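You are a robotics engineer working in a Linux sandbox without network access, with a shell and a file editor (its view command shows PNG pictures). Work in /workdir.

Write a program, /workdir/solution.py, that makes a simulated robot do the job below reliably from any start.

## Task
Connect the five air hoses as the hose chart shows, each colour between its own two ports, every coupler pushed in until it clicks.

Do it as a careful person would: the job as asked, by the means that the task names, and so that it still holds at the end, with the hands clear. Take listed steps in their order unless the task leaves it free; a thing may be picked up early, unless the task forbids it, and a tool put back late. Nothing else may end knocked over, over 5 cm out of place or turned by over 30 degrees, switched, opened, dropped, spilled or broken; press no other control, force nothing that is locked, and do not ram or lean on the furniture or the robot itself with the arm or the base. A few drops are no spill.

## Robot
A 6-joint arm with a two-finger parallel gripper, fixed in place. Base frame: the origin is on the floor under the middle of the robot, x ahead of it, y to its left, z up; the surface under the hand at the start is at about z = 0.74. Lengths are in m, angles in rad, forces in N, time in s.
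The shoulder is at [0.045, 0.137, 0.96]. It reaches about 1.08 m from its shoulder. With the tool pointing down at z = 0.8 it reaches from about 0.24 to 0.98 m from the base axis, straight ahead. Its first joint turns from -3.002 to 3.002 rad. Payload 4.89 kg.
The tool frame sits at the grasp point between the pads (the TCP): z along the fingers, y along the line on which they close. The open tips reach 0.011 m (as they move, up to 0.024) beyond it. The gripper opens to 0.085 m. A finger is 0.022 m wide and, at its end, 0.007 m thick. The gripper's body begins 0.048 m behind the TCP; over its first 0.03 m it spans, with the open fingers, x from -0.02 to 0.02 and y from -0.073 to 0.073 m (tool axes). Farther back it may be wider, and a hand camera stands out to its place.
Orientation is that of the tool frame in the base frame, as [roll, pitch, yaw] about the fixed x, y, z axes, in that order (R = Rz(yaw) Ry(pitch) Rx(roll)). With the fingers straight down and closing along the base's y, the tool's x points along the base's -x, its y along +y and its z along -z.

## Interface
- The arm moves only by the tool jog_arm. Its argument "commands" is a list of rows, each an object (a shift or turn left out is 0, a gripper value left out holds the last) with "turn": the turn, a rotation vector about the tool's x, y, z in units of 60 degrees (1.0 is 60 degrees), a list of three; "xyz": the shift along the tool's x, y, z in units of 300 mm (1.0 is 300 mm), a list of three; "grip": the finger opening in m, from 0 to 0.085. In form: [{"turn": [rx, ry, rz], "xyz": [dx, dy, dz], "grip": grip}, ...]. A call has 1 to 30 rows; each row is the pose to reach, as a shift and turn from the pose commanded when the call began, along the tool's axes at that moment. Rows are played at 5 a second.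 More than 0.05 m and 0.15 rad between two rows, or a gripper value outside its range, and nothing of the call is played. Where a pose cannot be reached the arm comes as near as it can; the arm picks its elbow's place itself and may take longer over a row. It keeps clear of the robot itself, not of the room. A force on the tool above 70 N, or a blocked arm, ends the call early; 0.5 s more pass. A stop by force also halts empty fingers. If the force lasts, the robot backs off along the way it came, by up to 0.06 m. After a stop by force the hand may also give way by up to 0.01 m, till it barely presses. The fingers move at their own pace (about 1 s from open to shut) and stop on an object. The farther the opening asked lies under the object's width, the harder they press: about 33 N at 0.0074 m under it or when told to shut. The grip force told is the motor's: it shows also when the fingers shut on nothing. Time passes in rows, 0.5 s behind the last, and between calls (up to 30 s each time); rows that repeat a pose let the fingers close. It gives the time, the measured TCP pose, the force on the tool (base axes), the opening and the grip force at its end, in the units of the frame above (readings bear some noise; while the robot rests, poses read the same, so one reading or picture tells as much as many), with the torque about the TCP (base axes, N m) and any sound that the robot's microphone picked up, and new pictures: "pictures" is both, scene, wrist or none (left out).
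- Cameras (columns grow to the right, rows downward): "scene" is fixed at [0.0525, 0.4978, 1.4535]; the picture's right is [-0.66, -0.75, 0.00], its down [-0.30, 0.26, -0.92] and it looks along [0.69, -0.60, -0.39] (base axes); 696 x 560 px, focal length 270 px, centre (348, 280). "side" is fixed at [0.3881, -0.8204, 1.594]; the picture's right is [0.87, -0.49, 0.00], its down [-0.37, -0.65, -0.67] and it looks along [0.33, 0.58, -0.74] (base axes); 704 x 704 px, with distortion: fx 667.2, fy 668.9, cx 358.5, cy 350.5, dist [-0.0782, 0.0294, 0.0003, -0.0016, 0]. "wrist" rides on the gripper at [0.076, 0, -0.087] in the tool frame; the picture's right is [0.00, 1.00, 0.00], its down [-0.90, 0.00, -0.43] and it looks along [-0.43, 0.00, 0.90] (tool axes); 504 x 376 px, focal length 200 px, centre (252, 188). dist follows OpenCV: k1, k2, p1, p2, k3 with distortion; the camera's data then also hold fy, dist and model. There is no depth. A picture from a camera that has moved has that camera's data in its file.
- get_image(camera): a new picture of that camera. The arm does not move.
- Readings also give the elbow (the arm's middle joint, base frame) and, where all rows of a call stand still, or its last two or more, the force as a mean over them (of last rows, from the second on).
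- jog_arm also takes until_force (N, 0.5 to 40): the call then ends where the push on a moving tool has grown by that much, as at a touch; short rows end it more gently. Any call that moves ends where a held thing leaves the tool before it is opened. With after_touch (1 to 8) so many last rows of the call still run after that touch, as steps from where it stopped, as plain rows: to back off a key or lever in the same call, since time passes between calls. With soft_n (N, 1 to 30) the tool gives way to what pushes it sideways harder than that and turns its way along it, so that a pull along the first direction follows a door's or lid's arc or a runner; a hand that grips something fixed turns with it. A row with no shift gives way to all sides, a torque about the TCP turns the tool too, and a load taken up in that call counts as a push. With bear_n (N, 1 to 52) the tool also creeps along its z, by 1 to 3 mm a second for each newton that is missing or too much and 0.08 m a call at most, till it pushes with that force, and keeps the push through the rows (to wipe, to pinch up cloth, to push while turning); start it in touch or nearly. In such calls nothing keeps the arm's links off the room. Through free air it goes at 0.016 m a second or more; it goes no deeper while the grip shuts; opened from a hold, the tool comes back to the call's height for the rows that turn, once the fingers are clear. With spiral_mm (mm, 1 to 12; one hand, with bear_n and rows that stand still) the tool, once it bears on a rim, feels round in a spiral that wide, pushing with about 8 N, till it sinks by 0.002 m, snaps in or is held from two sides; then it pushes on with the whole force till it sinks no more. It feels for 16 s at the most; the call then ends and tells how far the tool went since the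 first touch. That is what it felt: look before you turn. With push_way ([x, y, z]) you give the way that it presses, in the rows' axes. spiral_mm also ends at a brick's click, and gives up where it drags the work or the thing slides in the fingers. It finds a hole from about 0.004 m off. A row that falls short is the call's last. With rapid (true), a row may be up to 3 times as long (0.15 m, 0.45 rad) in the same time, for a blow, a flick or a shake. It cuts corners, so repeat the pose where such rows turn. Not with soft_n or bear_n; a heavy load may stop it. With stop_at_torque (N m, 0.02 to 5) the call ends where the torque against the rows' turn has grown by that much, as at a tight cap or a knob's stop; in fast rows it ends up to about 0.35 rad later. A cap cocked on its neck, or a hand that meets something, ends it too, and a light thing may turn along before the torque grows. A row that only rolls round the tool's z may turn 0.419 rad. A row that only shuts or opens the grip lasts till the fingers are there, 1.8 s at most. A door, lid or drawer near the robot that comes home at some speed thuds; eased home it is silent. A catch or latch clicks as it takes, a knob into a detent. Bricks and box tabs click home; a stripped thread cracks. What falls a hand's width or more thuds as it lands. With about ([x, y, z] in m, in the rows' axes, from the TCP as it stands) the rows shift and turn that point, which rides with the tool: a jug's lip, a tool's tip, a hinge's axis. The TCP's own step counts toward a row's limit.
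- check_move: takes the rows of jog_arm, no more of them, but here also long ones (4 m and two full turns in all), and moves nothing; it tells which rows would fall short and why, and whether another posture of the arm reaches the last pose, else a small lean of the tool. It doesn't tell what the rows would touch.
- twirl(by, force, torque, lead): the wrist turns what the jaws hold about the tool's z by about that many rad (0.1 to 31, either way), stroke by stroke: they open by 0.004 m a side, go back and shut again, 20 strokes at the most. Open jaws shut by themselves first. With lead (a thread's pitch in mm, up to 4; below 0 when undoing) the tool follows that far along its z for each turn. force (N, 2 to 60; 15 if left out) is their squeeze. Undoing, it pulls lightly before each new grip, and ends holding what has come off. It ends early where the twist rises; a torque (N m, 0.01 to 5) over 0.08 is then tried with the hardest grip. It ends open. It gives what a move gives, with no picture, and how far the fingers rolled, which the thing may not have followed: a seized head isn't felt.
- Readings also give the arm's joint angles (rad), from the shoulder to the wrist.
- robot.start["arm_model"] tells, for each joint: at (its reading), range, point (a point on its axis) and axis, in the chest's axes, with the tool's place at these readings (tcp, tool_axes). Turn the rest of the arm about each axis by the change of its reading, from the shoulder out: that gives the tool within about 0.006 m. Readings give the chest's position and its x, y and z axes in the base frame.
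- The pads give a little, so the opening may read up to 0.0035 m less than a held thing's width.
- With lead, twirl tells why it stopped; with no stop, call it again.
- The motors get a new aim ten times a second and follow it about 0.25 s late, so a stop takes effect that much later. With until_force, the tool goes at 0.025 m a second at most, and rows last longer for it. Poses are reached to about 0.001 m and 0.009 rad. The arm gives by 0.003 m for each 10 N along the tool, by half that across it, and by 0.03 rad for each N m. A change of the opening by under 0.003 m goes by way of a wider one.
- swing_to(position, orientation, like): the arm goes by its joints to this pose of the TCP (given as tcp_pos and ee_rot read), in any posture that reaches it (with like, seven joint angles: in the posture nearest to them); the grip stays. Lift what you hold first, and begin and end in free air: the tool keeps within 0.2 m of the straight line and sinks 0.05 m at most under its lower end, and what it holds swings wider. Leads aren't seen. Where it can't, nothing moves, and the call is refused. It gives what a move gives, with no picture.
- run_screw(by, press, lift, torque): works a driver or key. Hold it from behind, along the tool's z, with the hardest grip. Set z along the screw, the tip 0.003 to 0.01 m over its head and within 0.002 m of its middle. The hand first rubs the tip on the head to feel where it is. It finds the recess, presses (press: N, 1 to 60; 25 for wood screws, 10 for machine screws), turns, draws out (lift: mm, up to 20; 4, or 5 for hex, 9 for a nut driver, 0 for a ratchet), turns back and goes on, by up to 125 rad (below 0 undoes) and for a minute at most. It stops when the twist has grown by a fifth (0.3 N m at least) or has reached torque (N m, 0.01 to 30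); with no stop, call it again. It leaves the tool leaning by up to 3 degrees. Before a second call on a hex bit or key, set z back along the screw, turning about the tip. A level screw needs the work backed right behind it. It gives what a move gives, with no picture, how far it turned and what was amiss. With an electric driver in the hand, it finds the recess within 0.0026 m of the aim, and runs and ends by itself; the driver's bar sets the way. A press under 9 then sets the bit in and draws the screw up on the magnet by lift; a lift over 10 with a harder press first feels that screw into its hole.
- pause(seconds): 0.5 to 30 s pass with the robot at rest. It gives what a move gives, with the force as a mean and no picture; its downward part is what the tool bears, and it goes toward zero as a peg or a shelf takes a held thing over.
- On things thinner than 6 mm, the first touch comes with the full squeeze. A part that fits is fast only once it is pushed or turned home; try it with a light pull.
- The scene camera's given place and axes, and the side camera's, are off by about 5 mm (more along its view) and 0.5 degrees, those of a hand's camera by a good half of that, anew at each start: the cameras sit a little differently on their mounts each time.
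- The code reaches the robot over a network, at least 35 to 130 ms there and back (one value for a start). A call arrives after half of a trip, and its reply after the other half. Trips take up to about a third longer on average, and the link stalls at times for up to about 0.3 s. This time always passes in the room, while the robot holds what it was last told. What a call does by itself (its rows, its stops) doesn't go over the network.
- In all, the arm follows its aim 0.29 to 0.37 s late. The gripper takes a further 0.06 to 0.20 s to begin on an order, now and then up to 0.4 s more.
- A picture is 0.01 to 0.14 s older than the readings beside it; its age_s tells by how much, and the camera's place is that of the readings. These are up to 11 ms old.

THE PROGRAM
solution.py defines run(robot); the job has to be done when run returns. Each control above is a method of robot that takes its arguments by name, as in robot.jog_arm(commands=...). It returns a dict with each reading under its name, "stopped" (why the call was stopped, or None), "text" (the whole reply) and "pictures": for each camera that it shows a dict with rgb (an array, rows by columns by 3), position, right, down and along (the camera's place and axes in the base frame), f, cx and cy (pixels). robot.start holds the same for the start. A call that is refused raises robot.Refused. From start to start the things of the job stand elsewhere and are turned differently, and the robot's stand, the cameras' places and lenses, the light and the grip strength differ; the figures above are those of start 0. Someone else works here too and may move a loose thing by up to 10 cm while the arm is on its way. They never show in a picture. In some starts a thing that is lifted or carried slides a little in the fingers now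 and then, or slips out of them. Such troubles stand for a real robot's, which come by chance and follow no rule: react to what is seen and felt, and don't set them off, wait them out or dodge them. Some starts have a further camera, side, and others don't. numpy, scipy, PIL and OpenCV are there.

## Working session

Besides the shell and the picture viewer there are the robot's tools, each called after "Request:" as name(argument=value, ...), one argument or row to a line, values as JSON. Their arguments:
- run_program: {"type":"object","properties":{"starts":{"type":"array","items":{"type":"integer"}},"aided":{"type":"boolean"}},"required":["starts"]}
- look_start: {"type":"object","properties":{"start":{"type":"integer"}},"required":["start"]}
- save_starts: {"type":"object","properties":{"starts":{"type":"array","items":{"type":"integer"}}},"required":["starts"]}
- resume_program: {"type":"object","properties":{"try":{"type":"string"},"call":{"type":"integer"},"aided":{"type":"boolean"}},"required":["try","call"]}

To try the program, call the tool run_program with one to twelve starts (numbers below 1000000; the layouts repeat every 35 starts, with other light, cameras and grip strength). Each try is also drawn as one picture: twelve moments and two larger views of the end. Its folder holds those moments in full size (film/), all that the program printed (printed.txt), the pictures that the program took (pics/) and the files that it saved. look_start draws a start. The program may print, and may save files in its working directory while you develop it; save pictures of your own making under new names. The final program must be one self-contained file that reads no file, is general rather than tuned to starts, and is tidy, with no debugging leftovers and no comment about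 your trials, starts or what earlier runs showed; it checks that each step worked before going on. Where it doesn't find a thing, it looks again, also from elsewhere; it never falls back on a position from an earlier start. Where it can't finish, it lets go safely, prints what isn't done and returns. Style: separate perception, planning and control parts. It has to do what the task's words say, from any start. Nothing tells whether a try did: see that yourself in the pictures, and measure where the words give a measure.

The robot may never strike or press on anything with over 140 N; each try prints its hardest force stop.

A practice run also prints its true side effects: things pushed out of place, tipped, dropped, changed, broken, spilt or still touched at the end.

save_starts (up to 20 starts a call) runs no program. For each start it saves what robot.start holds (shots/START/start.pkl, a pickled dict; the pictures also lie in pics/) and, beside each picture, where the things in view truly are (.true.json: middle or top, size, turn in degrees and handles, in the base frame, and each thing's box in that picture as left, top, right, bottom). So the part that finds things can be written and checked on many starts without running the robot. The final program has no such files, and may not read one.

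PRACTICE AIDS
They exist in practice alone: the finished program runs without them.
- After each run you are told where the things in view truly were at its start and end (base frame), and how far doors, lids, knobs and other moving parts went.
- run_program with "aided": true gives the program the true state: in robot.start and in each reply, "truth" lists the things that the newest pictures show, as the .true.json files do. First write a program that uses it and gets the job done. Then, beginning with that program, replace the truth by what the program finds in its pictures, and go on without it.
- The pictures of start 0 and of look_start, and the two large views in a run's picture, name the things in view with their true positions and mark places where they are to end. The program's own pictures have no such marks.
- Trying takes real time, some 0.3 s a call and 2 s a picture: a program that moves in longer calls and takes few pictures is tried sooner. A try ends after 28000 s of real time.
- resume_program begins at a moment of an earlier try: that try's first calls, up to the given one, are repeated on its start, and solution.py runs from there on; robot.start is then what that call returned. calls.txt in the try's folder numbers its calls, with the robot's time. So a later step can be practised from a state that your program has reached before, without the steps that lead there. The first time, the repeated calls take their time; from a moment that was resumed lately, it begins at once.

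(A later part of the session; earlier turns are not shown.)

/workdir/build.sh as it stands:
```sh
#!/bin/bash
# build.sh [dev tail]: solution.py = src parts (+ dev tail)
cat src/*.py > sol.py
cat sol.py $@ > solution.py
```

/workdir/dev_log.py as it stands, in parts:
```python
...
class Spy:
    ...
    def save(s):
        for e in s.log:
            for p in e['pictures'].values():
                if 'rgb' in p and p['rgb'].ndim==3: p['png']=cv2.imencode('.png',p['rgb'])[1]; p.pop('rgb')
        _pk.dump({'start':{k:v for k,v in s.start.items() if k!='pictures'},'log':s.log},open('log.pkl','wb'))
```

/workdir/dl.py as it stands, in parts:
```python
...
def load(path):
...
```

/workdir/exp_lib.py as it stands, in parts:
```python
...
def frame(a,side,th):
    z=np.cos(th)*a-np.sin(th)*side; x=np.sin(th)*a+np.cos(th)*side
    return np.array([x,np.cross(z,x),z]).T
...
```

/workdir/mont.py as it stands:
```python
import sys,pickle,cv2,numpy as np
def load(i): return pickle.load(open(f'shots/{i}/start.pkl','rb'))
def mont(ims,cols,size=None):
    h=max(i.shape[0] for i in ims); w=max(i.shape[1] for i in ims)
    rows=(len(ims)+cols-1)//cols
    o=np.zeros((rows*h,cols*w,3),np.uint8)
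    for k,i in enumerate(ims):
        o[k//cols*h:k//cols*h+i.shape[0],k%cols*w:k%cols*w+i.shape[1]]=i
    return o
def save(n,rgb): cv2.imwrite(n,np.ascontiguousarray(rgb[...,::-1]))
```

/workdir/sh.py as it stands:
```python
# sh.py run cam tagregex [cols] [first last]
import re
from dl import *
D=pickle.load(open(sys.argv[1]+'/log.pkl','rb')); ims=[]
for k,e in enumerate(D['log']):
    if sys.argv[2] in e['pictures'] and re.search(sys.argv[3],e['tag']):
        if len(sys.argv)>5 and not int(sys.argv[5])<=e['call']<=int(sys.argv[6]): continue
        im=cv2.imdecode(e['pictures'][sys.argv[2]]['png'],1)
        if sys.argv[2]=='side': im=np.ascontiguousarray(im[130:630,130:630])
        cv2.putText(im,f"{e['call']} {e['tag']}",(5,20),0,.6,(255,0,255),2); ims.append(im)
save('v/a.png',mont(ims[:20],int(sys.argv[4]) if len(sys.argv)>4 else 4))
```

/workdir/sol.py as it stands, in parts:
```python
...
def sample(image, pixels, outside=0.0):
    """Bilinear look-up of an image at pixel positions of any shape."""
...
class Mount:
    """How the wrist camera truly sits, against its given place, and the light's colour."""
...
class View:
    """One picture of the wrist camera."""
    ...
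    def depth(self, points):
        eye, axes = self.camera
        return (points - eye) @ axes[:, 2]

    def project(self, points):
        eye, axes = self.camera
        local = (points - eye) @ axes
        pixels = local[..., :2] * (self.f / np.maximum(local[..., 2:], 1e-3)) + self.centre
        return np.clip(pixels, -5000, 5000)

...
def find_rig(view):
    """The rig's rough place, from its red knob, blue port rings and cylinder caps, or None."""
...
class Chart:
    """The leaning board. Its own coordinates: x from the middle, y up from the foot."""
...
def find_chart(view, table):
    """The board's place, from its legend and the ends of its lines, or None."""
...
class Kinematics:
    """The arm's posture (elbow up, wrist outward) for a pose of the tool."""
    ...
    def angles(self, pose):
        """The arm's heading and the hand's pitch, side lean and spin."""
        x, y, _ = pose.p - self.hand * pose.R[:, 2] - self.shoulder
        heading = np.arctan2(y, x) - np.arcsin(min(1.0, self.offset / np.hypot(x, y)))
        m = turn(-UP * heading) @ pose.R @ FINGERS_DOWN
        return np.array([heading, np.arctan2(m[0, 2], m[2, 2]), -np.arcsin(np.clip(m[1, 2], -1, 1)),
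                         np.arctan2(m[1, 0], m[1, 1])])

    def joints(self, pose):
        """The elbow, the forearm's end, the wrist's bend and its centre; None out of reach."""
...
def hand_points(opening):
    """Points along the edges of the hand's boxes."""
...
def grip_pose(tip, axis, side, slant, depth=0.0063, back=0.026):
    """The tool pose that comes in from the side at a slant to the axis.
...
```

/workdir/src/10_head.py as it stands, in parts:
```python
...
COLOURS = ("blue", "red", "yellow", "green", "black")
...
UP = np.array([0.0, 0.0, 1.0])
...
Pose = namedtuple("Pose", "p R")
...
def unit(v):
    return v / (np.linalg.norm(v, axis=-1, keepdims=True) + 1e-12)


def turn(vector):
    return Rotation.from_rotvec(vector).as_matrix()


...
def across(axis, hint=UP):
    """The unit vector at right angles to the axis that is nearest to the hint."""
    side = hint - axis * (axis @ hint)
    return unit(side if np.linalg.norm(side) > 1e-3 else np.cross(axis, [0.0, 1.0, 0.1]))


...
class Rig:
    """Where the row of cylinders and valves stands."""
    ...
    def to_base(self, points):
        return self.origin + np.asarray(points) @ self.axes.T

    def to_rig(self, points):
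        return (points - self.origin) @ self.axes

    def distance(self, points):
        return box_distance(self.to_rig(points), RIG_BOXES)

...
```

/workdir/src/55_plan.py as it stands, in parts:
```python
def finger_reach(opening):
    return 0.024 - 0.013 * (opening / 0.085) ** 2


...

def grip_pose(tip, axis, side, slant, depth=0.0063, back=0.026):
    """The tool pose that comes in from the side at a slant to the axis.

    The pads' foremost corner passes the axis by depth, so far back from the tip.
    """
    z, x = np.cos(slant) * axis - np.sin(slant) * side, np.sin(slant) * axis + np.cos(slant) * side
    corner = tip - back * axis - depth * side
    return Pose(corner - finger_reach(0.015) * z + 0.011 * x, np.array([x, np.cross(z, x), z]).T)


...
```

View /workdir/v/a.png

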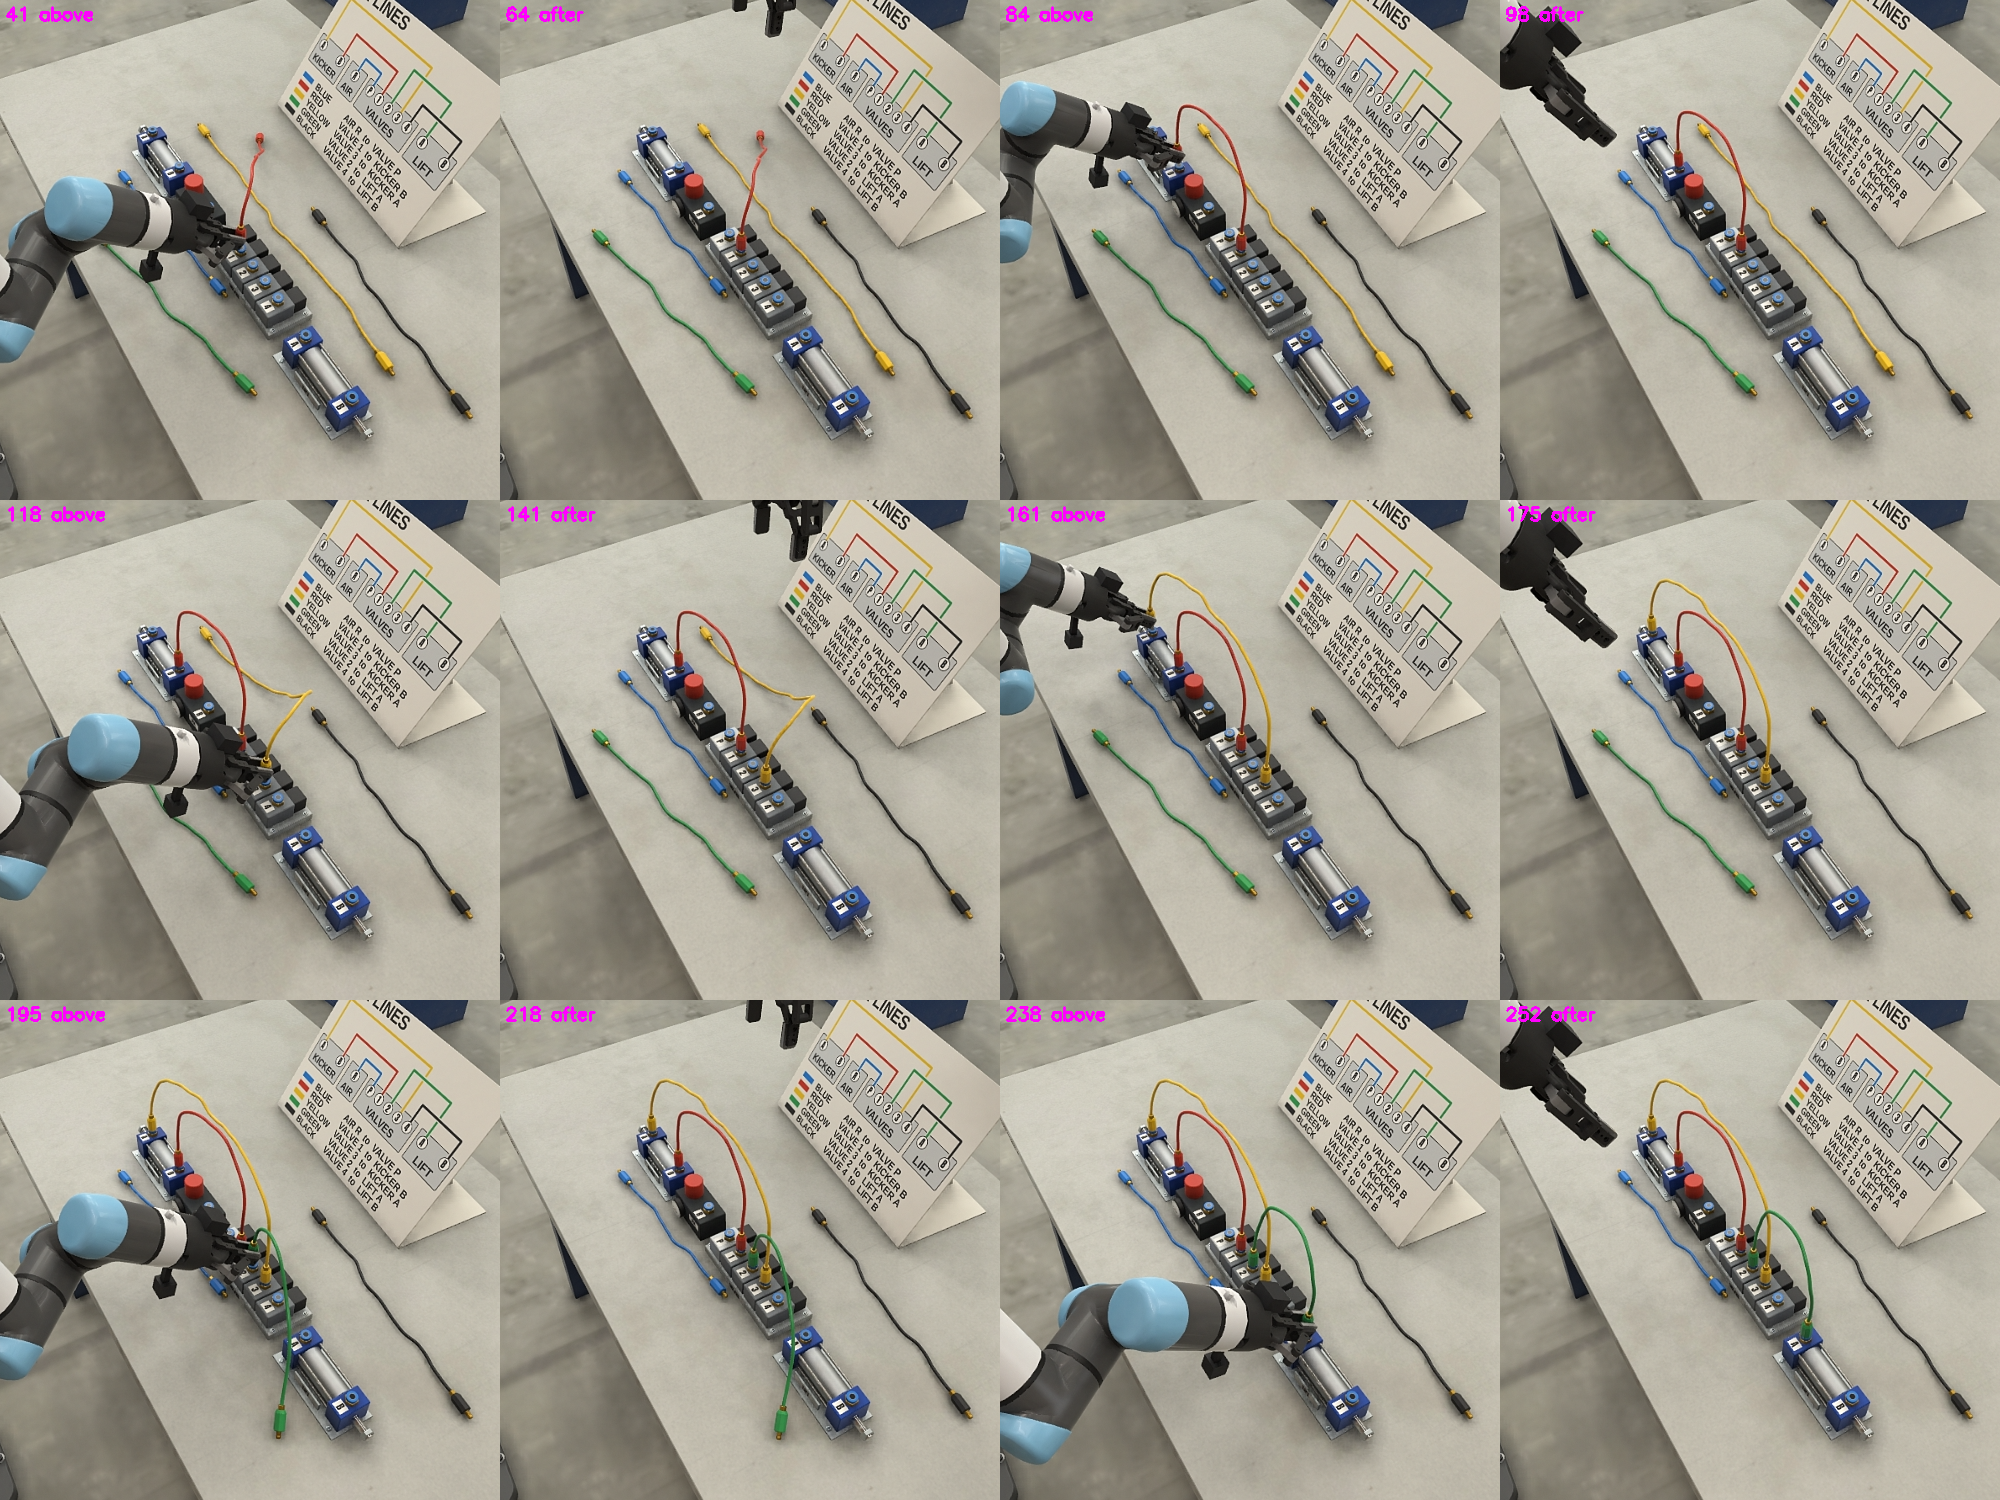

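```bash
cd /workdir
cat > t.py <<'EOF'
from dl import *
D,V,rig,m=load('runs/007_start0'); K=Kinematics(D['start']); chart=find_chart(V[1],rig.table)
print(rig.origin,rig.to_rig(chart.foot))
for tip,a in (([ 0.02 , -0.083,  0.007],[-0.99, -0.12,  0.  ]),([0.273, 0.173, 0.007],[-1.  ,  0.04,  0.  ]),([0.708, 0.144, 0.007],[1,-0.04,0])):
    tip=rig.to_base(tip); a=unit(rig.axes@a)
    for th in (35,50,60):
      for roll in (-20,0,20):
        g=grip_pose(tip,a,turn(a*np.radians(roll))@UP,np.radians(th),0.005)
        P=g.p+np.r_[hand_points(0.028),hand_points(0.015)]@g.R.T
        print(th,roll,np.round(K.angles(g),2),K.joints(g) is None,K.joints(Pose(g.p+UP*0.08,g.R)) is None,np.round([P[:,2].min(),rig.distance(P).min(),chart.distance(P).min()],4),np.round((P[rig.distance(P).argmin()]-g.p)@g.R,3))
EOF
python t.py
```

```text
[0.72700469 0.07052086 0.73995747] [0.20572852 0.2611226  0.002     ]
35 -20 [-0.56  0.59  0.86 -0.43] False False [ 0.7353 -0.0026  0.2891] [-0.019  0.06  -0.03 ]
35 0 [-0.5   0.7   0.73 -0.67] False False [ 0.742  -0.0146  0.2688] [-0.019  0.06  -0.04 ]
35 20 [-0.46  0.85  0.62 -0.89] False False [ 0.7353 -0.0211  0.2485] [ 0.007  0.06  -0.03 ]
50 -20 [-0.51  0.23  0.74 -0.73] False False [0.7355 0.0087 0.2964] [-0.019  0.06  -0.03 ]
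50 0 [-0.44  0.42  0.58 -0.89] False False [ 0.742  -0.0101  0.2742] [-0.019  0.06  -0.03 ]
50 20 [-0.38  0.64  0.45 -1.04] False False [ 0.7355 -0.0212  0.2499] [-0.006  0.06  -0.03 ]
60 -20 [-0.46  0.03  0.62 -0.89] False False [0.7356 0.0122 0.3011] [-0.019  0.048 -0.015]
60 0 [-0.38  0.27  0.45 -1.  ] False False [ 0.742  -0.0044  0.2782] [-0.019  0.053 -0.029]
60 20 [-0.33  0.54  0.33 -1.13] False False [ 0.7356 -0.021   0.2496] [-0.019  0.06  -0.03 ]
35 -20 [-0.66  0.53  0.89 -0.5 ] False False [0.7353 0.0409 0.0474] [ 0.007 -0.066 -0.09 ]
35 0 [-0.63  0.67  0.75 -0.71] True True [0.742  0.0614 0.0284] [-0.02  -0.066 -0.062]
35 20 [-0.6   0.84  0.63 -0.9 ] True True [0.7353 0.0766 0.0112] [-0.02  -0.066 -0.048]
50 -20 [-0.63  0.19  0.75 -0.78] False False [0.7355 0.0409 0.056 ] [-0.02  -0.066 -0.09 ]
50 0 [-0.58  0.41  0.58 -0.9 ] True True [0.742  0.0627 0.0352] [-0.02  -0.066 -0.048]
50 20 [-0.55  0.64  0.45 -1.04] True True [0.7355 0.0835 0.0143] [-0.019 -0.06  -0.03 ]
60 -20 [-0.59  0.01  0.62 -0.92] False False [0.7356 0.0418 0.0594] [-0.02  -0.066 -0.076]
60 0 [-0.55  0.27  0.45 -1.  ] False True [0.742  0.0645 0.0387] [-0.02  -0.066 -0.048]
60 20 [-0.51  0.54  0.32 -1.11] True True [0.7356 0.0871 0.0161] [-0.019 -0.06  -0.03 ]
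35 -20 [-0.57 -0.43 -0.94  2.5 ] True True [0.7353 0.0812 0.0729] [-0.02   0.066 -0.048]
35 0 [-0.6  -0.65 -0.77  2.4 ] True True [0.742  0.0635 0.0888] [-0.02   0.066 -0.048]
35 20 [-0.63 -0.86 -0.6   2.27] False False [0.7353 0.0454 0.1121] [ 0.02   0.066 -0.076]
50 -20 [-0.61 -0.17 -0.75  2.33] True True [0.7355 0.0869 0.1066] [-0.019  0.06  -0.03 ]
50 0 [-0.65 -0.45 -0.56  2.31] True True [0.742  0.0666 0.1155] [-0.02   0.066 -0.048]
50 20 [-0.69 -0.69 -0.36  2.23] False False [0.7355 0.0452 0.1398] [-0.007  0.066 -0.09 ]
60 -20 [-0.63 -0.04 -0.62  2.27] True True [0.7356 0.0907 0.1355] [-0.019  0.06  -0.03 ]
60 0 [-0.68 -0.33 -0.41  2.28] True True [0.742  0.0675 0.1378] [-0.02   0.066 -0.048]
60 20 [-0.73 -0.59 -0.2   2.23] False False [0.7356 0.0453 0.1574] [-0.02   0.066 -0.09 ]
```

```bash
cd /workdir; python - <<'EOF'
s=open('src/55_plan.py').read()
i=s.index("def finger_reach"); j=s.index("def grip_pose")
s='''def finger_lean(opening):
    return np.arcsin((opening / 2 - 0.0057) / 0.0575)


def finger_reach(opening):
    return 0.0575 * np.cos(finger_lean(opening)) - 0.0333


@lru_cache(None)
def hand_balls(opening):
    """The gripper and its camera as balls (x, y, z, radius) in the tool frame."""
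    half, tip, fold = opening / 2, finger_reach(opening), 0.7 - finger_lean(opening)
    knuckle, heel = (half + 0.0075, tip - 0.0445), (half + 0.0255, tip - 0.051)
    elbow = (0.0306 + 0.0317 * np.cos(fold - 0.117), -0.0835 + 0.0317 * np.sin(fold - 0.117))
    finger = [(x, y, tip - z, 0) for x in (-0.011, -0.004, 0.004, 0.011) for y in (half, half + 0.0077)
              for z in (0, 0.005, 0.011, 0.018, 0.027, 0.037)]
    for start, end, width in (((half + 0.007, tip - 0.024), heel, 0.005), (heel, elbow, 0.0075),
                              (knuckle, (0.0132, -0.0775), 0.0135), (elbow, (0.0306, -0.0835), 0.006)):
        finger += [(x, y, z, 0.006) for y, z in np.linspace(start, end, 6) for x in (-width, width)]
    body = [(0, y, -0.068, 0.02) for y in (-0.018, 0, 0.018)] + [(0, 0, -z, 0.04) for z in (0.11, 0.14, 0.17, 0.2)]
    body += [(0.081, 0, -0.098, 0.018), (0.062, 0, -0.108, 0.008), (0.047, 0, -0.117, 0.008),
             (-0.043, 0, -0.09, 0.02), (-0.043, 0, -0.112, 0.02)]
    return np.concatenate([finger, np.array(finger) * [1, -1, 1, 1], body])


'''+s[j:]
open('src/55_plan.py','w').write(s)
EOF
./build.sh; cat > t.py <<'EOF'
from dl import *
print([round(finger_reach(w),4) for w in (0,0.015,0.028,0.085)])
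D,V,rig,m=load('runs/007_start0')
ims=[]
for v in (V[0],[v for v in V if v.tag=='pre'][0],[v for v in V if v.tag=='lift'][0],[v for v in V if v.tag=='above'][0]):
    im=cv2.resize(np.clip(255*(v.rgb/255.)**0.5,0,255).astype(np.uint8),None,fx=2,fy=2,interpolation=cv2.INTER_CUBIC)
    B=hand_balls(round(v.opening,3)); P=v.tool.p+B[:,:3]@v.tool.R.T
    for q,r,d in zip(v.project(P),B[:,3],v.depth(P)):
        if d>0.02: cv2.circle(im,tuple(np.round(q*2+.5).astype(int)),int(max(2,r*400/d)),(255,0,255),1)
    ims.append(im)
save('v/a.png',mont(ims,2))
EOF
python t.py; cat t_rig.py | head -30
```

```text
[np.float64(0.0239), np.float64(0.0242), np.float64(0.0236), np.float64(0.0109)]
from sol import *
import pickle,time
for s in (0,10,23,30):
    L=pickle.load(open(f'runs/004_start{s}/log.pkl','rb'))
    m=Mount(); V=[View(e['pictures']['wrist'],None,0.085,m) for e in L]
    m.white=table_colour(V[0]); t=time.time(); rig=find_rig(V[0]); print(m.white,rig.origin,np.degrees(rig.yaw),time.time()-t)
    r=calibrate(V[1:],rig,m); print(r.origin,np.degrees(r.yaw),m.shift*1e3,np.degrees(turn_vector(m.twist)),time.time()-t)
```

View /workdir/v/a.png

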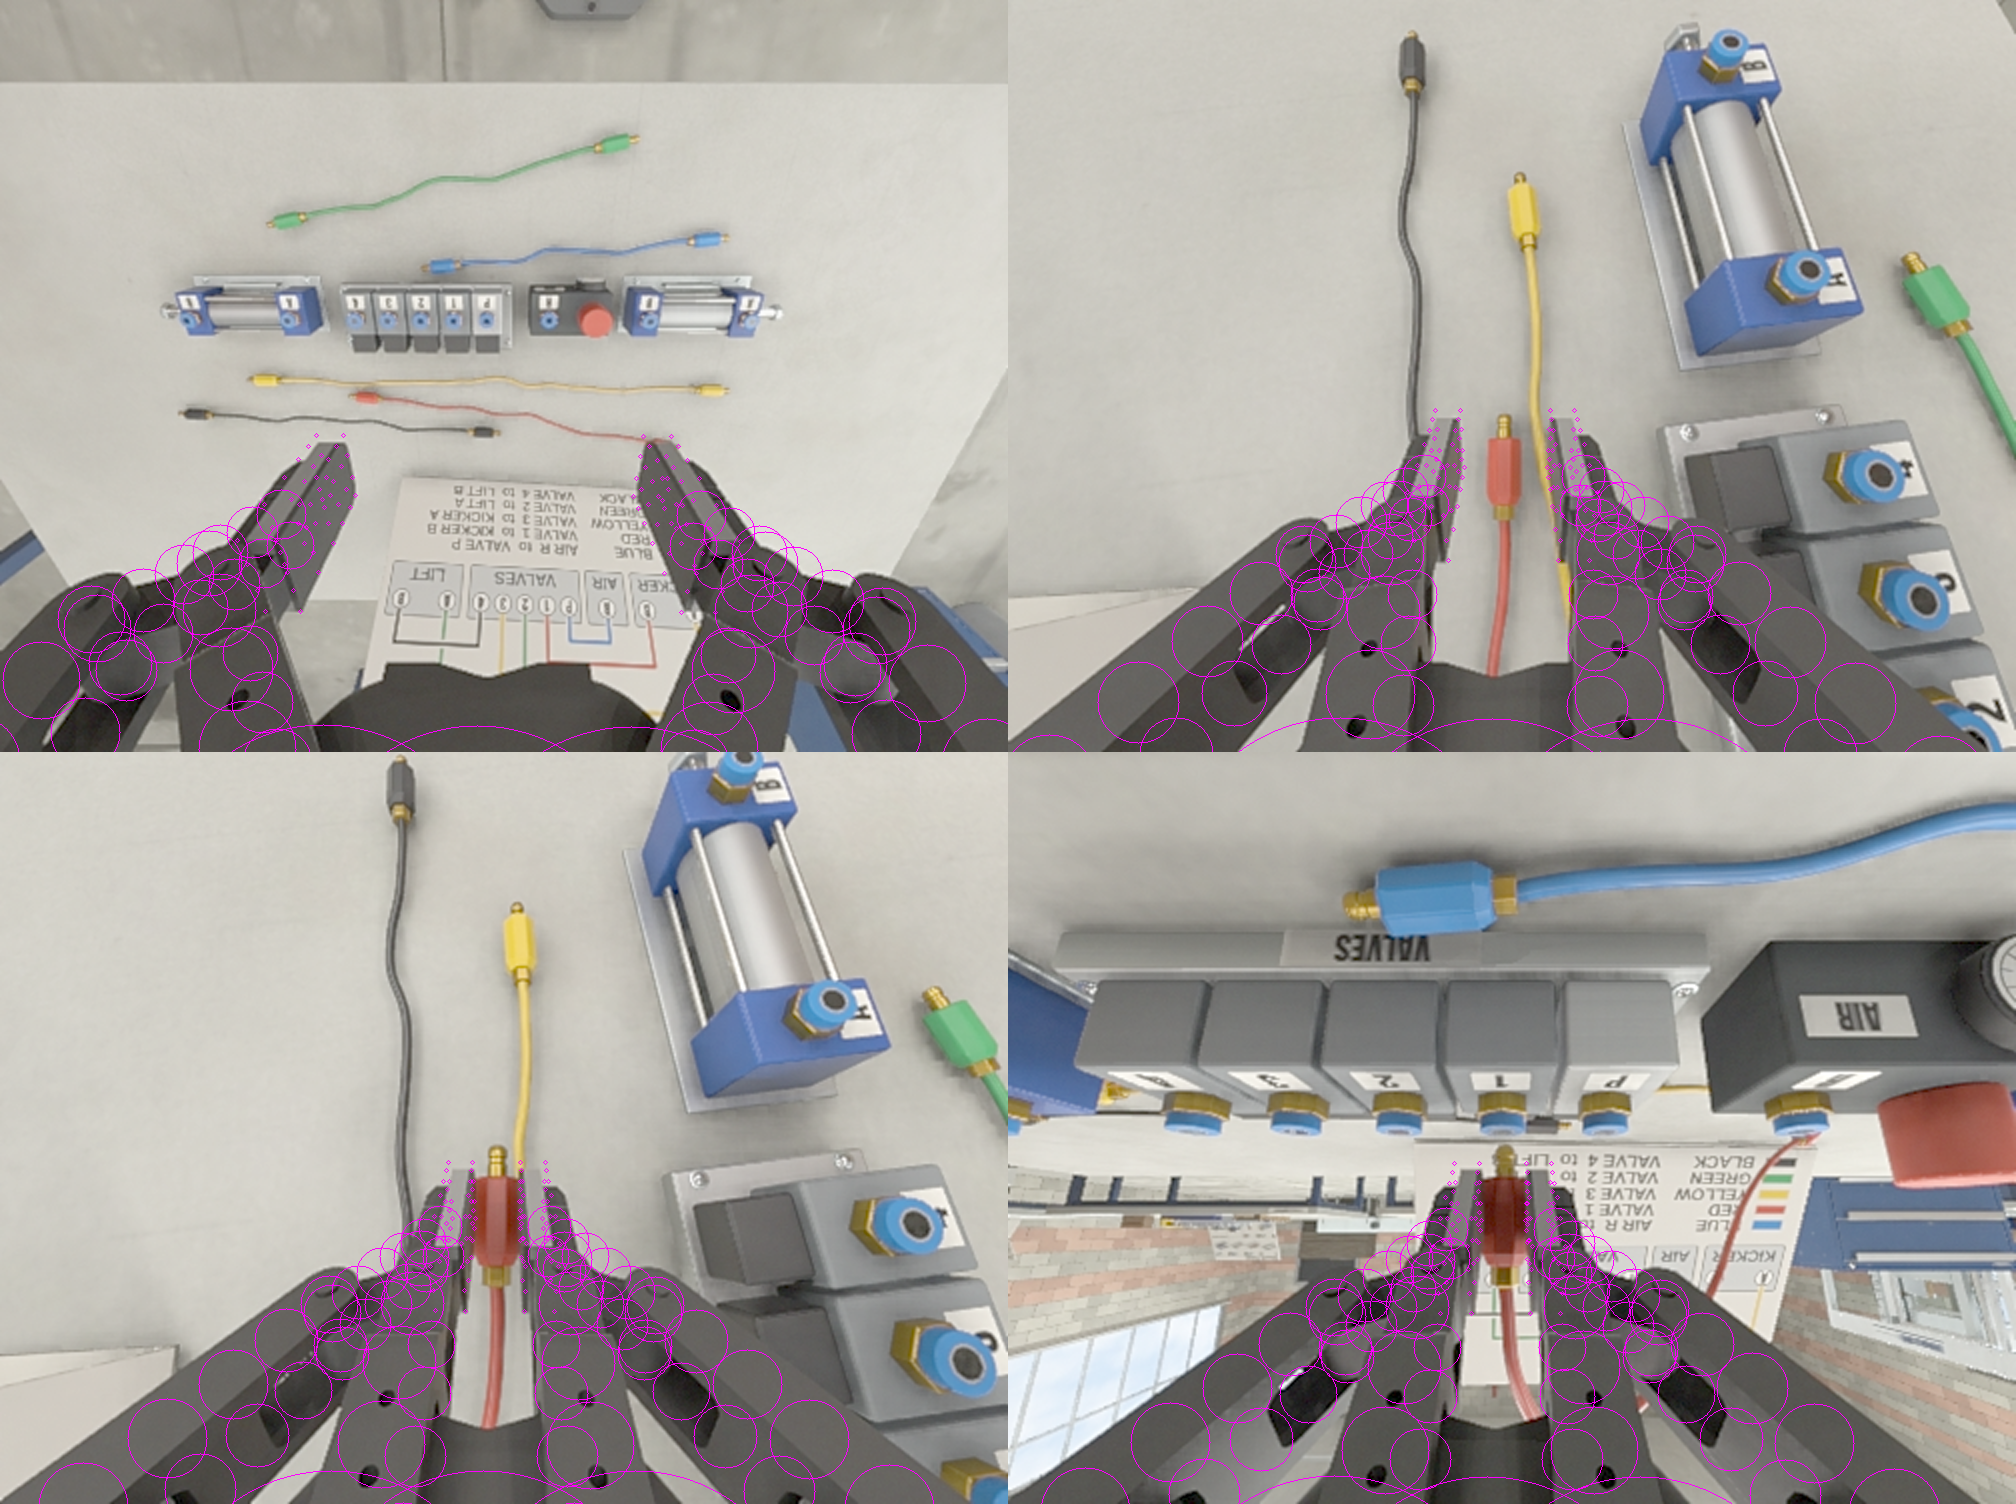

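```bash
cd /workdir; python - <<'EOF'
s=open('src/55_plan.py').read()
s=s.replace("(half + 0.0255, tip - 0.051)","(half + 0.0275, tip - 0.049)")
s=s.replace("elbow = (0.0306 + 0.0317 * np.cos","elbow = (0.0326 + 0.0317 * np.cos")
s=s.replace("body = [(0, y, -0.068, 0.02) for y in (-0.018, 0, 0.018)] + [(0, 0, -z, 0.04) for z in (0.11, 0.14, 0.17, 0.2)]",
"body = [(x, y, -0.078, 0.02) for x in (-0.012, 0.012) for y in (-0.018, 0, 0.018)]\n    body += [(0, 0, -z, 0.04) for z in (0.11, 0.14, 0.17, 0.2)]")
open('src/55_plan.py','w').write(s)
EOF
./build.sh; cat > lay.py <<'EOF'
from dl import *
import mont as M, json, glob
out={}
for i in range(35):
    S=M.load(i); p=dict(S['pictures']['side'])
    Kc=np.array([[p['f'],0,p['cx']],[0,p.get('fy',p['f']),p['cy']],[0,0,1]]); K2=Kc.copy(); K2[1,1]=K2[0,0]
    p['rgb']=cv2.undistort(p['rgb'],Kc,np.array(p.get('dist',[0]*5),float),None,K2)
    m=Mount(); v=View(p,None,0.085,m); m.white=np.median(p['rgb'][300:500,200:500].reshape(-1,3),axis=0)
    rig=find_rig(v); T={}
    for f in glob.glob(f'shots/{i}/**/*.true.json',recursive=True):
        J=json.load(open(f)); J=J if isinstance(J,list) else J.get('things',J)
        for t in J: T[t['name'],tuple(t['centre'])]=t
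    T=list(T.values()); C=[]
    for t in T:
        if t['name'].endswith('coupler'):
            col=t['name'].split()[0]; H=[h for h in T if h['name']==col+' hose'][0]
            c=np.array(t['centre']); e=min(H['corners'],key=lambda e:np.linalg.norm(c-e)); a=unit(c-e)
            if c[2]<0.7485: c[2]=0.7475; a[2]=0; a=unit(a)
            C.append((col,c+a*0.0195,a))
    t=[t for t in T if t['name']=='hose chart'][0]; yaw=np.radians(t['yaw']); c=Chart(np.zeros(3),yaw); foot=np.r_[t['centre'][:2],0.742]-c.back*0.0965
    out[i]=dict(rig=rig and (rig.origin,rig.yaw),C=C,chart=(foot,yaw),start={k:v for k,v in S.items() if k!='pictures'})
    print(i,rig and (np.round(rig.origin,3),round(np.degrees(rig.yaw),1)),len(C),np.round(S['chest position'],3),end=' | ')
pickle.dump(out,open('lay.pkl','wb'))
EOF
python lay.py
```

```text
Traceback (most recent call last):
  File "/workdir/lay.py", line 20, in <module>
    t=[t for t in T if t['name']=='hose chart'][0]; yaw=np.radians(t['yaw']); c=Chart(np.zeros(3),yaw); foot=np.r_[t['centre'][:2],0.742]-c.back*0.0965
      ~~~~~~~~~~~~~~~~~~~~~~~~~~~~~~~~~~~~~~~~~^^^
IndexError: list index out of range
```

```bash
cd /workdir; ls -a shots/0 shots/0/pics; head -c 400 shots/0/pics/*side.true.json
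```

```text
shots/0:
.
..
pics
start.pkl

shots/0/pics:
.
..
000_scene.json
000_scene.png
000_scene.true.json
000_side.json
000_side.png
000_side.true.json
000_wrist.json
000_wrist.png
000_wrist.true.json
{"time_s": 0.0, "things": [{"name": "blue hose", "centre": [0.662, -0.122, 0.744], "corners": [[0.674, -0.252, 0.747], [0.649, 0.007, 0.747], [0.649, 0.007, 0.747], [0.674, -0.252, 0.747]], "top_z": 0.747, "box": [259, 313, 340, 408]}, {"name": "blue coupler", "centre": [0.646, 0.031, 0.747], "size": [0.015, 0.015, 0.039], "yaw": -174.0, "tilt": 90, "foot_top_z": [0.74, 0.755], "box": [248, 299, 2
```

```bash
cd /workdir; for i in $(seq 0 34); do echo -n "$i:$(cat shots/$i/pics/*.true.json | grep -o 'hose chart' | wc -l) "; done; sed -i "s/^    t=\[t for t in T if t\['name'\]=='hose chart'\]\[0\];/    t=([t for t in T if t['name']=='hose chart']+[dict(centre=[1.085,-0.135],yaw=-93)])[0];/" lay.py; python lay.py
```

```text
0:0 1:0 2:0 3:0 4:0 5:0 6:0 7:0 8:0 9:0 10:0 11:0 12:0 13:0 14:0 15:0 16:0 17:0 18:0 19:0 20:0 21:0 22:0 23:0 24:0 25:0 26:0 27:0 28:0 29:0 30:0 31:0 32:0 33:0 34:0 0 (array([0.727, 0.063, 0.74 ]), np.float64(-90.0)) 10 [0.   0.   0.96] | 1 (array([0.678, 0.163, 0.74 ]), np.float64(-90.5)) 10 [ 0.   -0.    0.96] | 2 (array([0.667, 0.166, 0.74 ]), np.float64(-89.5)) 10 [0.   0.   0.96] | 3 (array([0.627, 0.071, 0.74 ]), np.float64(-89.5)) 10 [ 0.   -0.    0.96] | 4 (array([0.738, 0.117, 0.74 ]), np.float64(-91.0)) 10 [-0.   -0.    0.96] | 5 (array([0.721, 0.129, 0.74 ]), np.float64(-89.5)) 10 [-0.    0.    0.96] | 6 (array([0.576, 0.142, 0.74 ]), np.float64(-90.5)) 10 [ 0.   -0.    0.96] | 7 (array([0.57 , 0.123, 0.74 ]), np.float64(-90.0)) 10 [ 0.   -0.    0.96] | 8 (array([0.668, 0.125, 0.74 ]), np.float64(-90.0)) 10 [0.   0.   0.96] | 9 (array([0.679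, 0.111, 0.74 ]), np.float64(-90.0)) 10 [0.   0.   0.96] | 10 (array([0.773, 0.177, 0.74 ]), np.float64(-90.0)) 10 [-0.    0.    0.96] | 11 (array([0.726, 0.178, 0.74 ]), np.float64(-90.0)) 10 [-0.    0.    0.96] | 12 (array([0.726, 0.065, 0.74 ]), np.float64(-90.0)) 10 [-0.   -0.    0.96] | 13 (array([0.677, 0.114, 0.74 ]), np.float64(-90.0)) 10 [ 0.   -0.    0.96] | 14 (array([0.727, 0.114, 0.74 ]), np.float64(-90.0)) 10 [ 0.   -0.    0.96] | 15 (array([0.724, 0.055, 0.74 ]), np.float64(-90.0)) 10 [-0.    0.    0.96] | 16 (array([0.728, 0.018, 0.74 ]), np.float64(-90.0)) 10 [-0.    0.    0.96] | 17 (array([0.722, 0.164, 0.74 ]), np.float64(-90.0)) 10 [0.   0.   0.96] | 18 (array([0.675, 0.167, 0.74 ]), np.float64(-90.0)) 10 [0.   0.   0.96] | 19 (array([0.573, 0.119, 0.74 ]), np.float64(-90.0)) 10 [ 0.   -0.    0.96] | 20 (array([0.576, 0.122, 0.74 ]), np.float64(-89.5)) 10 [ 0.   -0.    0.96] | 21 (array([0.67 , 0.071, 0.74 ]), np.float64(-90.0)) 10 [-0.    0.    0.96] | 22 (array([0.666, 0.228, 0.74 ]), np.float64(-90.0)) 10 [-0.    0.    0.96] | 23 (array([0.568, 0.116, 0.74 ]), np.float64(-89.5)) 10 [-0.   -0.    0.96] | 24 (array([0.626, 0.125, 0.74 ]), np.float64(-89.5)) 10 [-0.   -0.    0.96] | 25 (array([0.723, 0.228, 0.74 ]), np.float64(-90.5)) 10 [0.   0.   0.96] | 26 (array([0.622, 0.111, 0.74 ]), np.float64(-90.0)) 10 [ 0.   -0.    0.96] | 27 (array([0.729, 0.061, 0.74 ]), np.float64(-90.0)) 10 [-0.    0.    0.96] | 28 (array([0.678, 0.162, 0.74 ]), np.float64(-89.5)) 10 [-0.    0.    0.96] | 29 (array([0.677, 0.024, 0.74 ]), np.float64(-90.0)) 10 [-0.   -0.    0.96] | 30 (array([0.673, 0.176, 0.74 ]), np.float64(-90.0)) 10 [0.   0.   0.96] | 31 (array([0.722, 0.075, 0.74 ]), np.float64(-90.0)) 10 [ 0.   -0.    0.96] | 32 (array([0.734, 0.173, 0.74 ]), np.float64(-90.5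)) 10 [ 0.   -0.    0.96] | 33 (array([0.783, 0.117, 0.74 ]), np.float64(-90.5)) 10 [-0.   -0.    0.96] | 34 (array([0.719, 0.215, 0.74 ]), np.float64(-90.0)) 10 [-0.    0.    0.96] | 
```

```bash
cd /workdir; cat > t.py <<'EOF'
from dl import *
L=pickle.load(open('lay.pkl','rb'))
def best(K,rig,tip,a,ths,dmin):
    up=across(a); out=None
    for th in np.radians(ths):
        for roll in np.radians([0,-5,5,-10,10,-15,15,-20,20,-25,25,-30,30]):
            s=turn(a*roll)@up
            for w in (0.022,):
                B=hand_balls(w); g=grip_pose(tip,a,s,th,0.0); P=g.p+B[:,:3]@g.R.T
                d=min(0.009,((P[:,2]-B[:,3]).min()-0.7405)/s[2])
                if d<dmin: continue
                g=grip_pose(tip,a,s,th,d); P=g.p+B[:,:3]@g.R.T
                if K.joints(g) is None or K.joints(Pose(g.p+UP*0.03,g.R)) is None: out=out or 'R'; continue
                if (rig.distance(P)-B[:,3]).min()<0.001: out='W'; continue
                return '.'
    return out or '?'
n=[0,0,0]
for i,l in L.items():
    K=Kinematics(l['start']); rig=Rig(*l['rig']); s=''
    for col in COLOURS:
        C=sorted([c for c in l['C'] if c[0]==col],key=lambda c:-c[1][1]); s+=' '+col[:3]+' '
        r=''
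        for _,tip,a in C:
            x=best(K,rig,tip,a,[60,50,40],0.004)
            if x!='.' and best(K,rig,tip,a,[70,60,50,40],0.0015)=='.': x='o'
            elif x!='.' and best(K,rig,tip,a,[90,75,105,120,135],0.0015)=='.': x=x.lower()
            r+=x
        s+=r; n[r.count('.')]+=1
    print(i,round(rig.origin[0],2),s)
print(n)
EOF
python t.py
```

```text
0 0.73  blu .W red .. yel .. gre .. bla .o
1 0.68  blu .. red .. yel .. gre .. bla ..
2 0.67  blu .W red .. yel .o gre .. bla ..
3 0.63  blu .o red .. yel o. gre .. bla ..
4 0.74  blu .. red .. yel .. gre .. bla o.
5 0.72  blu .. red .W yel .. gre .. bla ..
6 0.58  blu .. red .. yel .. gre W. bla ..
7 0.57  blu .W red .. yel .. gre o. bla ..
8 0.67  blu .W red .. yel .. gre .. bla ..
9 0.68  blu .o red .. yel .. gre .. bla ..
10 0.77  blu .W red .. yel .. gre W. bla ..
11 0.73  blu .o red .. yel .. gre .. bla ..
12 0.73  blu .o red .o yel .. gre .. bla W.
13 0.68  blu .o red .. yel .. gre .o bla ..
14 0.73  blu .W red .. yel .o gre .. bla ..
15 0.72  blu .. red .. yel .o gre .. bla ..
16 0.73  blu .. red .. yel .. gre .. bla ..
17 0.72  blu .o red .. yel .. gre .. bla ..
18 0.68  blu .. red .. yel .. gre .. bla ..
19 0.57  blu .W red .. yel .. gre .. bla ..
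20 0.58  blu .W red .. yel .. gre .. bla ..
21 0.67  blu .o red .. yel .. gre .. bla ..
22 0.67  blu .. red .. yel .. gre .. bla ..
23 0.57  blu .W red .. yel .. gre .. bla ..
24 0.63  blu .o red .. yel .. gre .. bla ..
25 0.72  blu .. red .. yel .. gre .. bla ..
26 0.62  blu .. red .. yel .o gre o. bla ..
27 0.73  blu .o red .. yel .. gre .. bla W.
28 0.68  blu .. red .. yel .. gre .. bla ..
29 0.68  blu .. red .. yel .. gre .. bla ..
30 0.67  blu .. red .. yel .. gre oo bla ..
31 0.72  blu oo red .. yel .. gre .. bla ..
32 0.73  blu .. red .. yel .. gre .. bla o.
33 0.78  blu .. red .. yel .R gre .. bla ..
34 0.72  blu .o red .. yel .. gre .o bla ..
[2, 38, 135]
```

```bash
cd /workdir; cat > t.py <<'EOF'
from dl import *
import json
L=pickle.load(open('lay.pkl','rb'))
fig=[]
for i,l in L.items():
    rig=Rig(*l['rig']); T=json.load(open(f'shots/{i}/pics/000_side.true.json'))['things']+json.load(open(f'shots/{i}/pics/000_scene.true.json'))['things']
    top={t['name'].split()[0]:t['top_z'] for t in T if t['name'].endswith('hose')}
    E={col:np.array([rig.to_rig(c[1]) for c in sorted([c for c in l['C'] if c[0]==col],key=lambda c:-c[1][1])]) for col in COLOURS}
    s=''
    for a,b in (('red','yellow'),('red','black'),('yellow','black'),('blue','green')):
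        u=np.linspace(max(E[a][0,0],E[b][0,0]),min(E[a][1,0],E[b][1,0]),20)
        d=np.interp(u,E[a][:,0],E[a][:,1])-np.interp(u,E[b][:,0],E[b][:,1])
        if d.min()<0<d.max(): s+=f' {a}({top[a]})x{b}({top[b]})'
    if s: print(i,s)
    import mont as M
    p=M.load(i)['pictures']['side']; K=np.array([[p['f'],0,p['cx']],[0,p.get('fy',p['f']),p['cy']],[0,0,1]]); A=np.array([p['right'],p['down'],p['along']])
    g=np.stack(np.meshgrid(np.arange(-0.15,0.85,0.0025),np.arange(0.36,-0.27,-0.0025),[0.005]),-1).reshape(-1,3)
    q=cv2.projectPoints((rig.to_base(g)-p['position'])@A.T,np.zeros(3),np.zeros(3),K,np.array(p.get('dist',[0]*5),float))[0][:,0]
    im=sample(p['rgb'],q).reshape(-1,400,3).copy(); cv2.putText(im,str(i),(5,20),0,.7,(255,0,255),2); fig.append(im)
save('v/a.png',mont(fig,5))
EOF
python t.py
```

```text
1  red(0.748)xblack(0.747)
2  red(0.747)xyellow(0.747)
3  yellow(0.747)xblack(0.747)
4  red(0.762)xblack(0.747) yellow(0.747)xblack(0.747) blue(0.749)xgreen(0.747)
5  red(0.749)xyellow(0.747)
6  red(0.761)xyellow(0.747) red(0.761)xblack(0.754) yellow(0.747)xblack(0.754)
7  blue(0.747)xgreen(0.748)
9  blue(0.747)xgreen(0.747)
10  red(0.753)xyellow(0.747)
11  yellow(0.747)xblack(0.749) blue(0.749)xgreen(0.747)
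12  red(0.749)xyellow(0.747) red(0.749)xblack(0.747)
15  red(0.747)xyellow(0.747)
16  red(0.747)xblack(0.749)
17  yellow(0.747)xblack(0.747)
18  red(0.747)xblack(0.749)
19  red(0.75)xyellow(0.747)
21  red(0.75)xyellow(0.748) yellow(0.748)xblack(0.747)
24  red(0.747)xblack(0.748) blue(0.747)xgreen(0.749)
25  blue(0.747)xgreen(0.749)
26  blue(0.749)xgreen(0.747)
27  red(0.752)xblack(0.748) yellow(0.747)xblack(0.748)
28  red(0.753)xyellow(0.749) yellow(0.749)xblack(0.75)
29  red(0.748)xyellow(0.747) red(0.748)xblack(0.752) yellow(0.747)xblack(0.752)
32  red(0.752)xyellow(0.747)
33  blue(0.749)xgreen(0.747)
```

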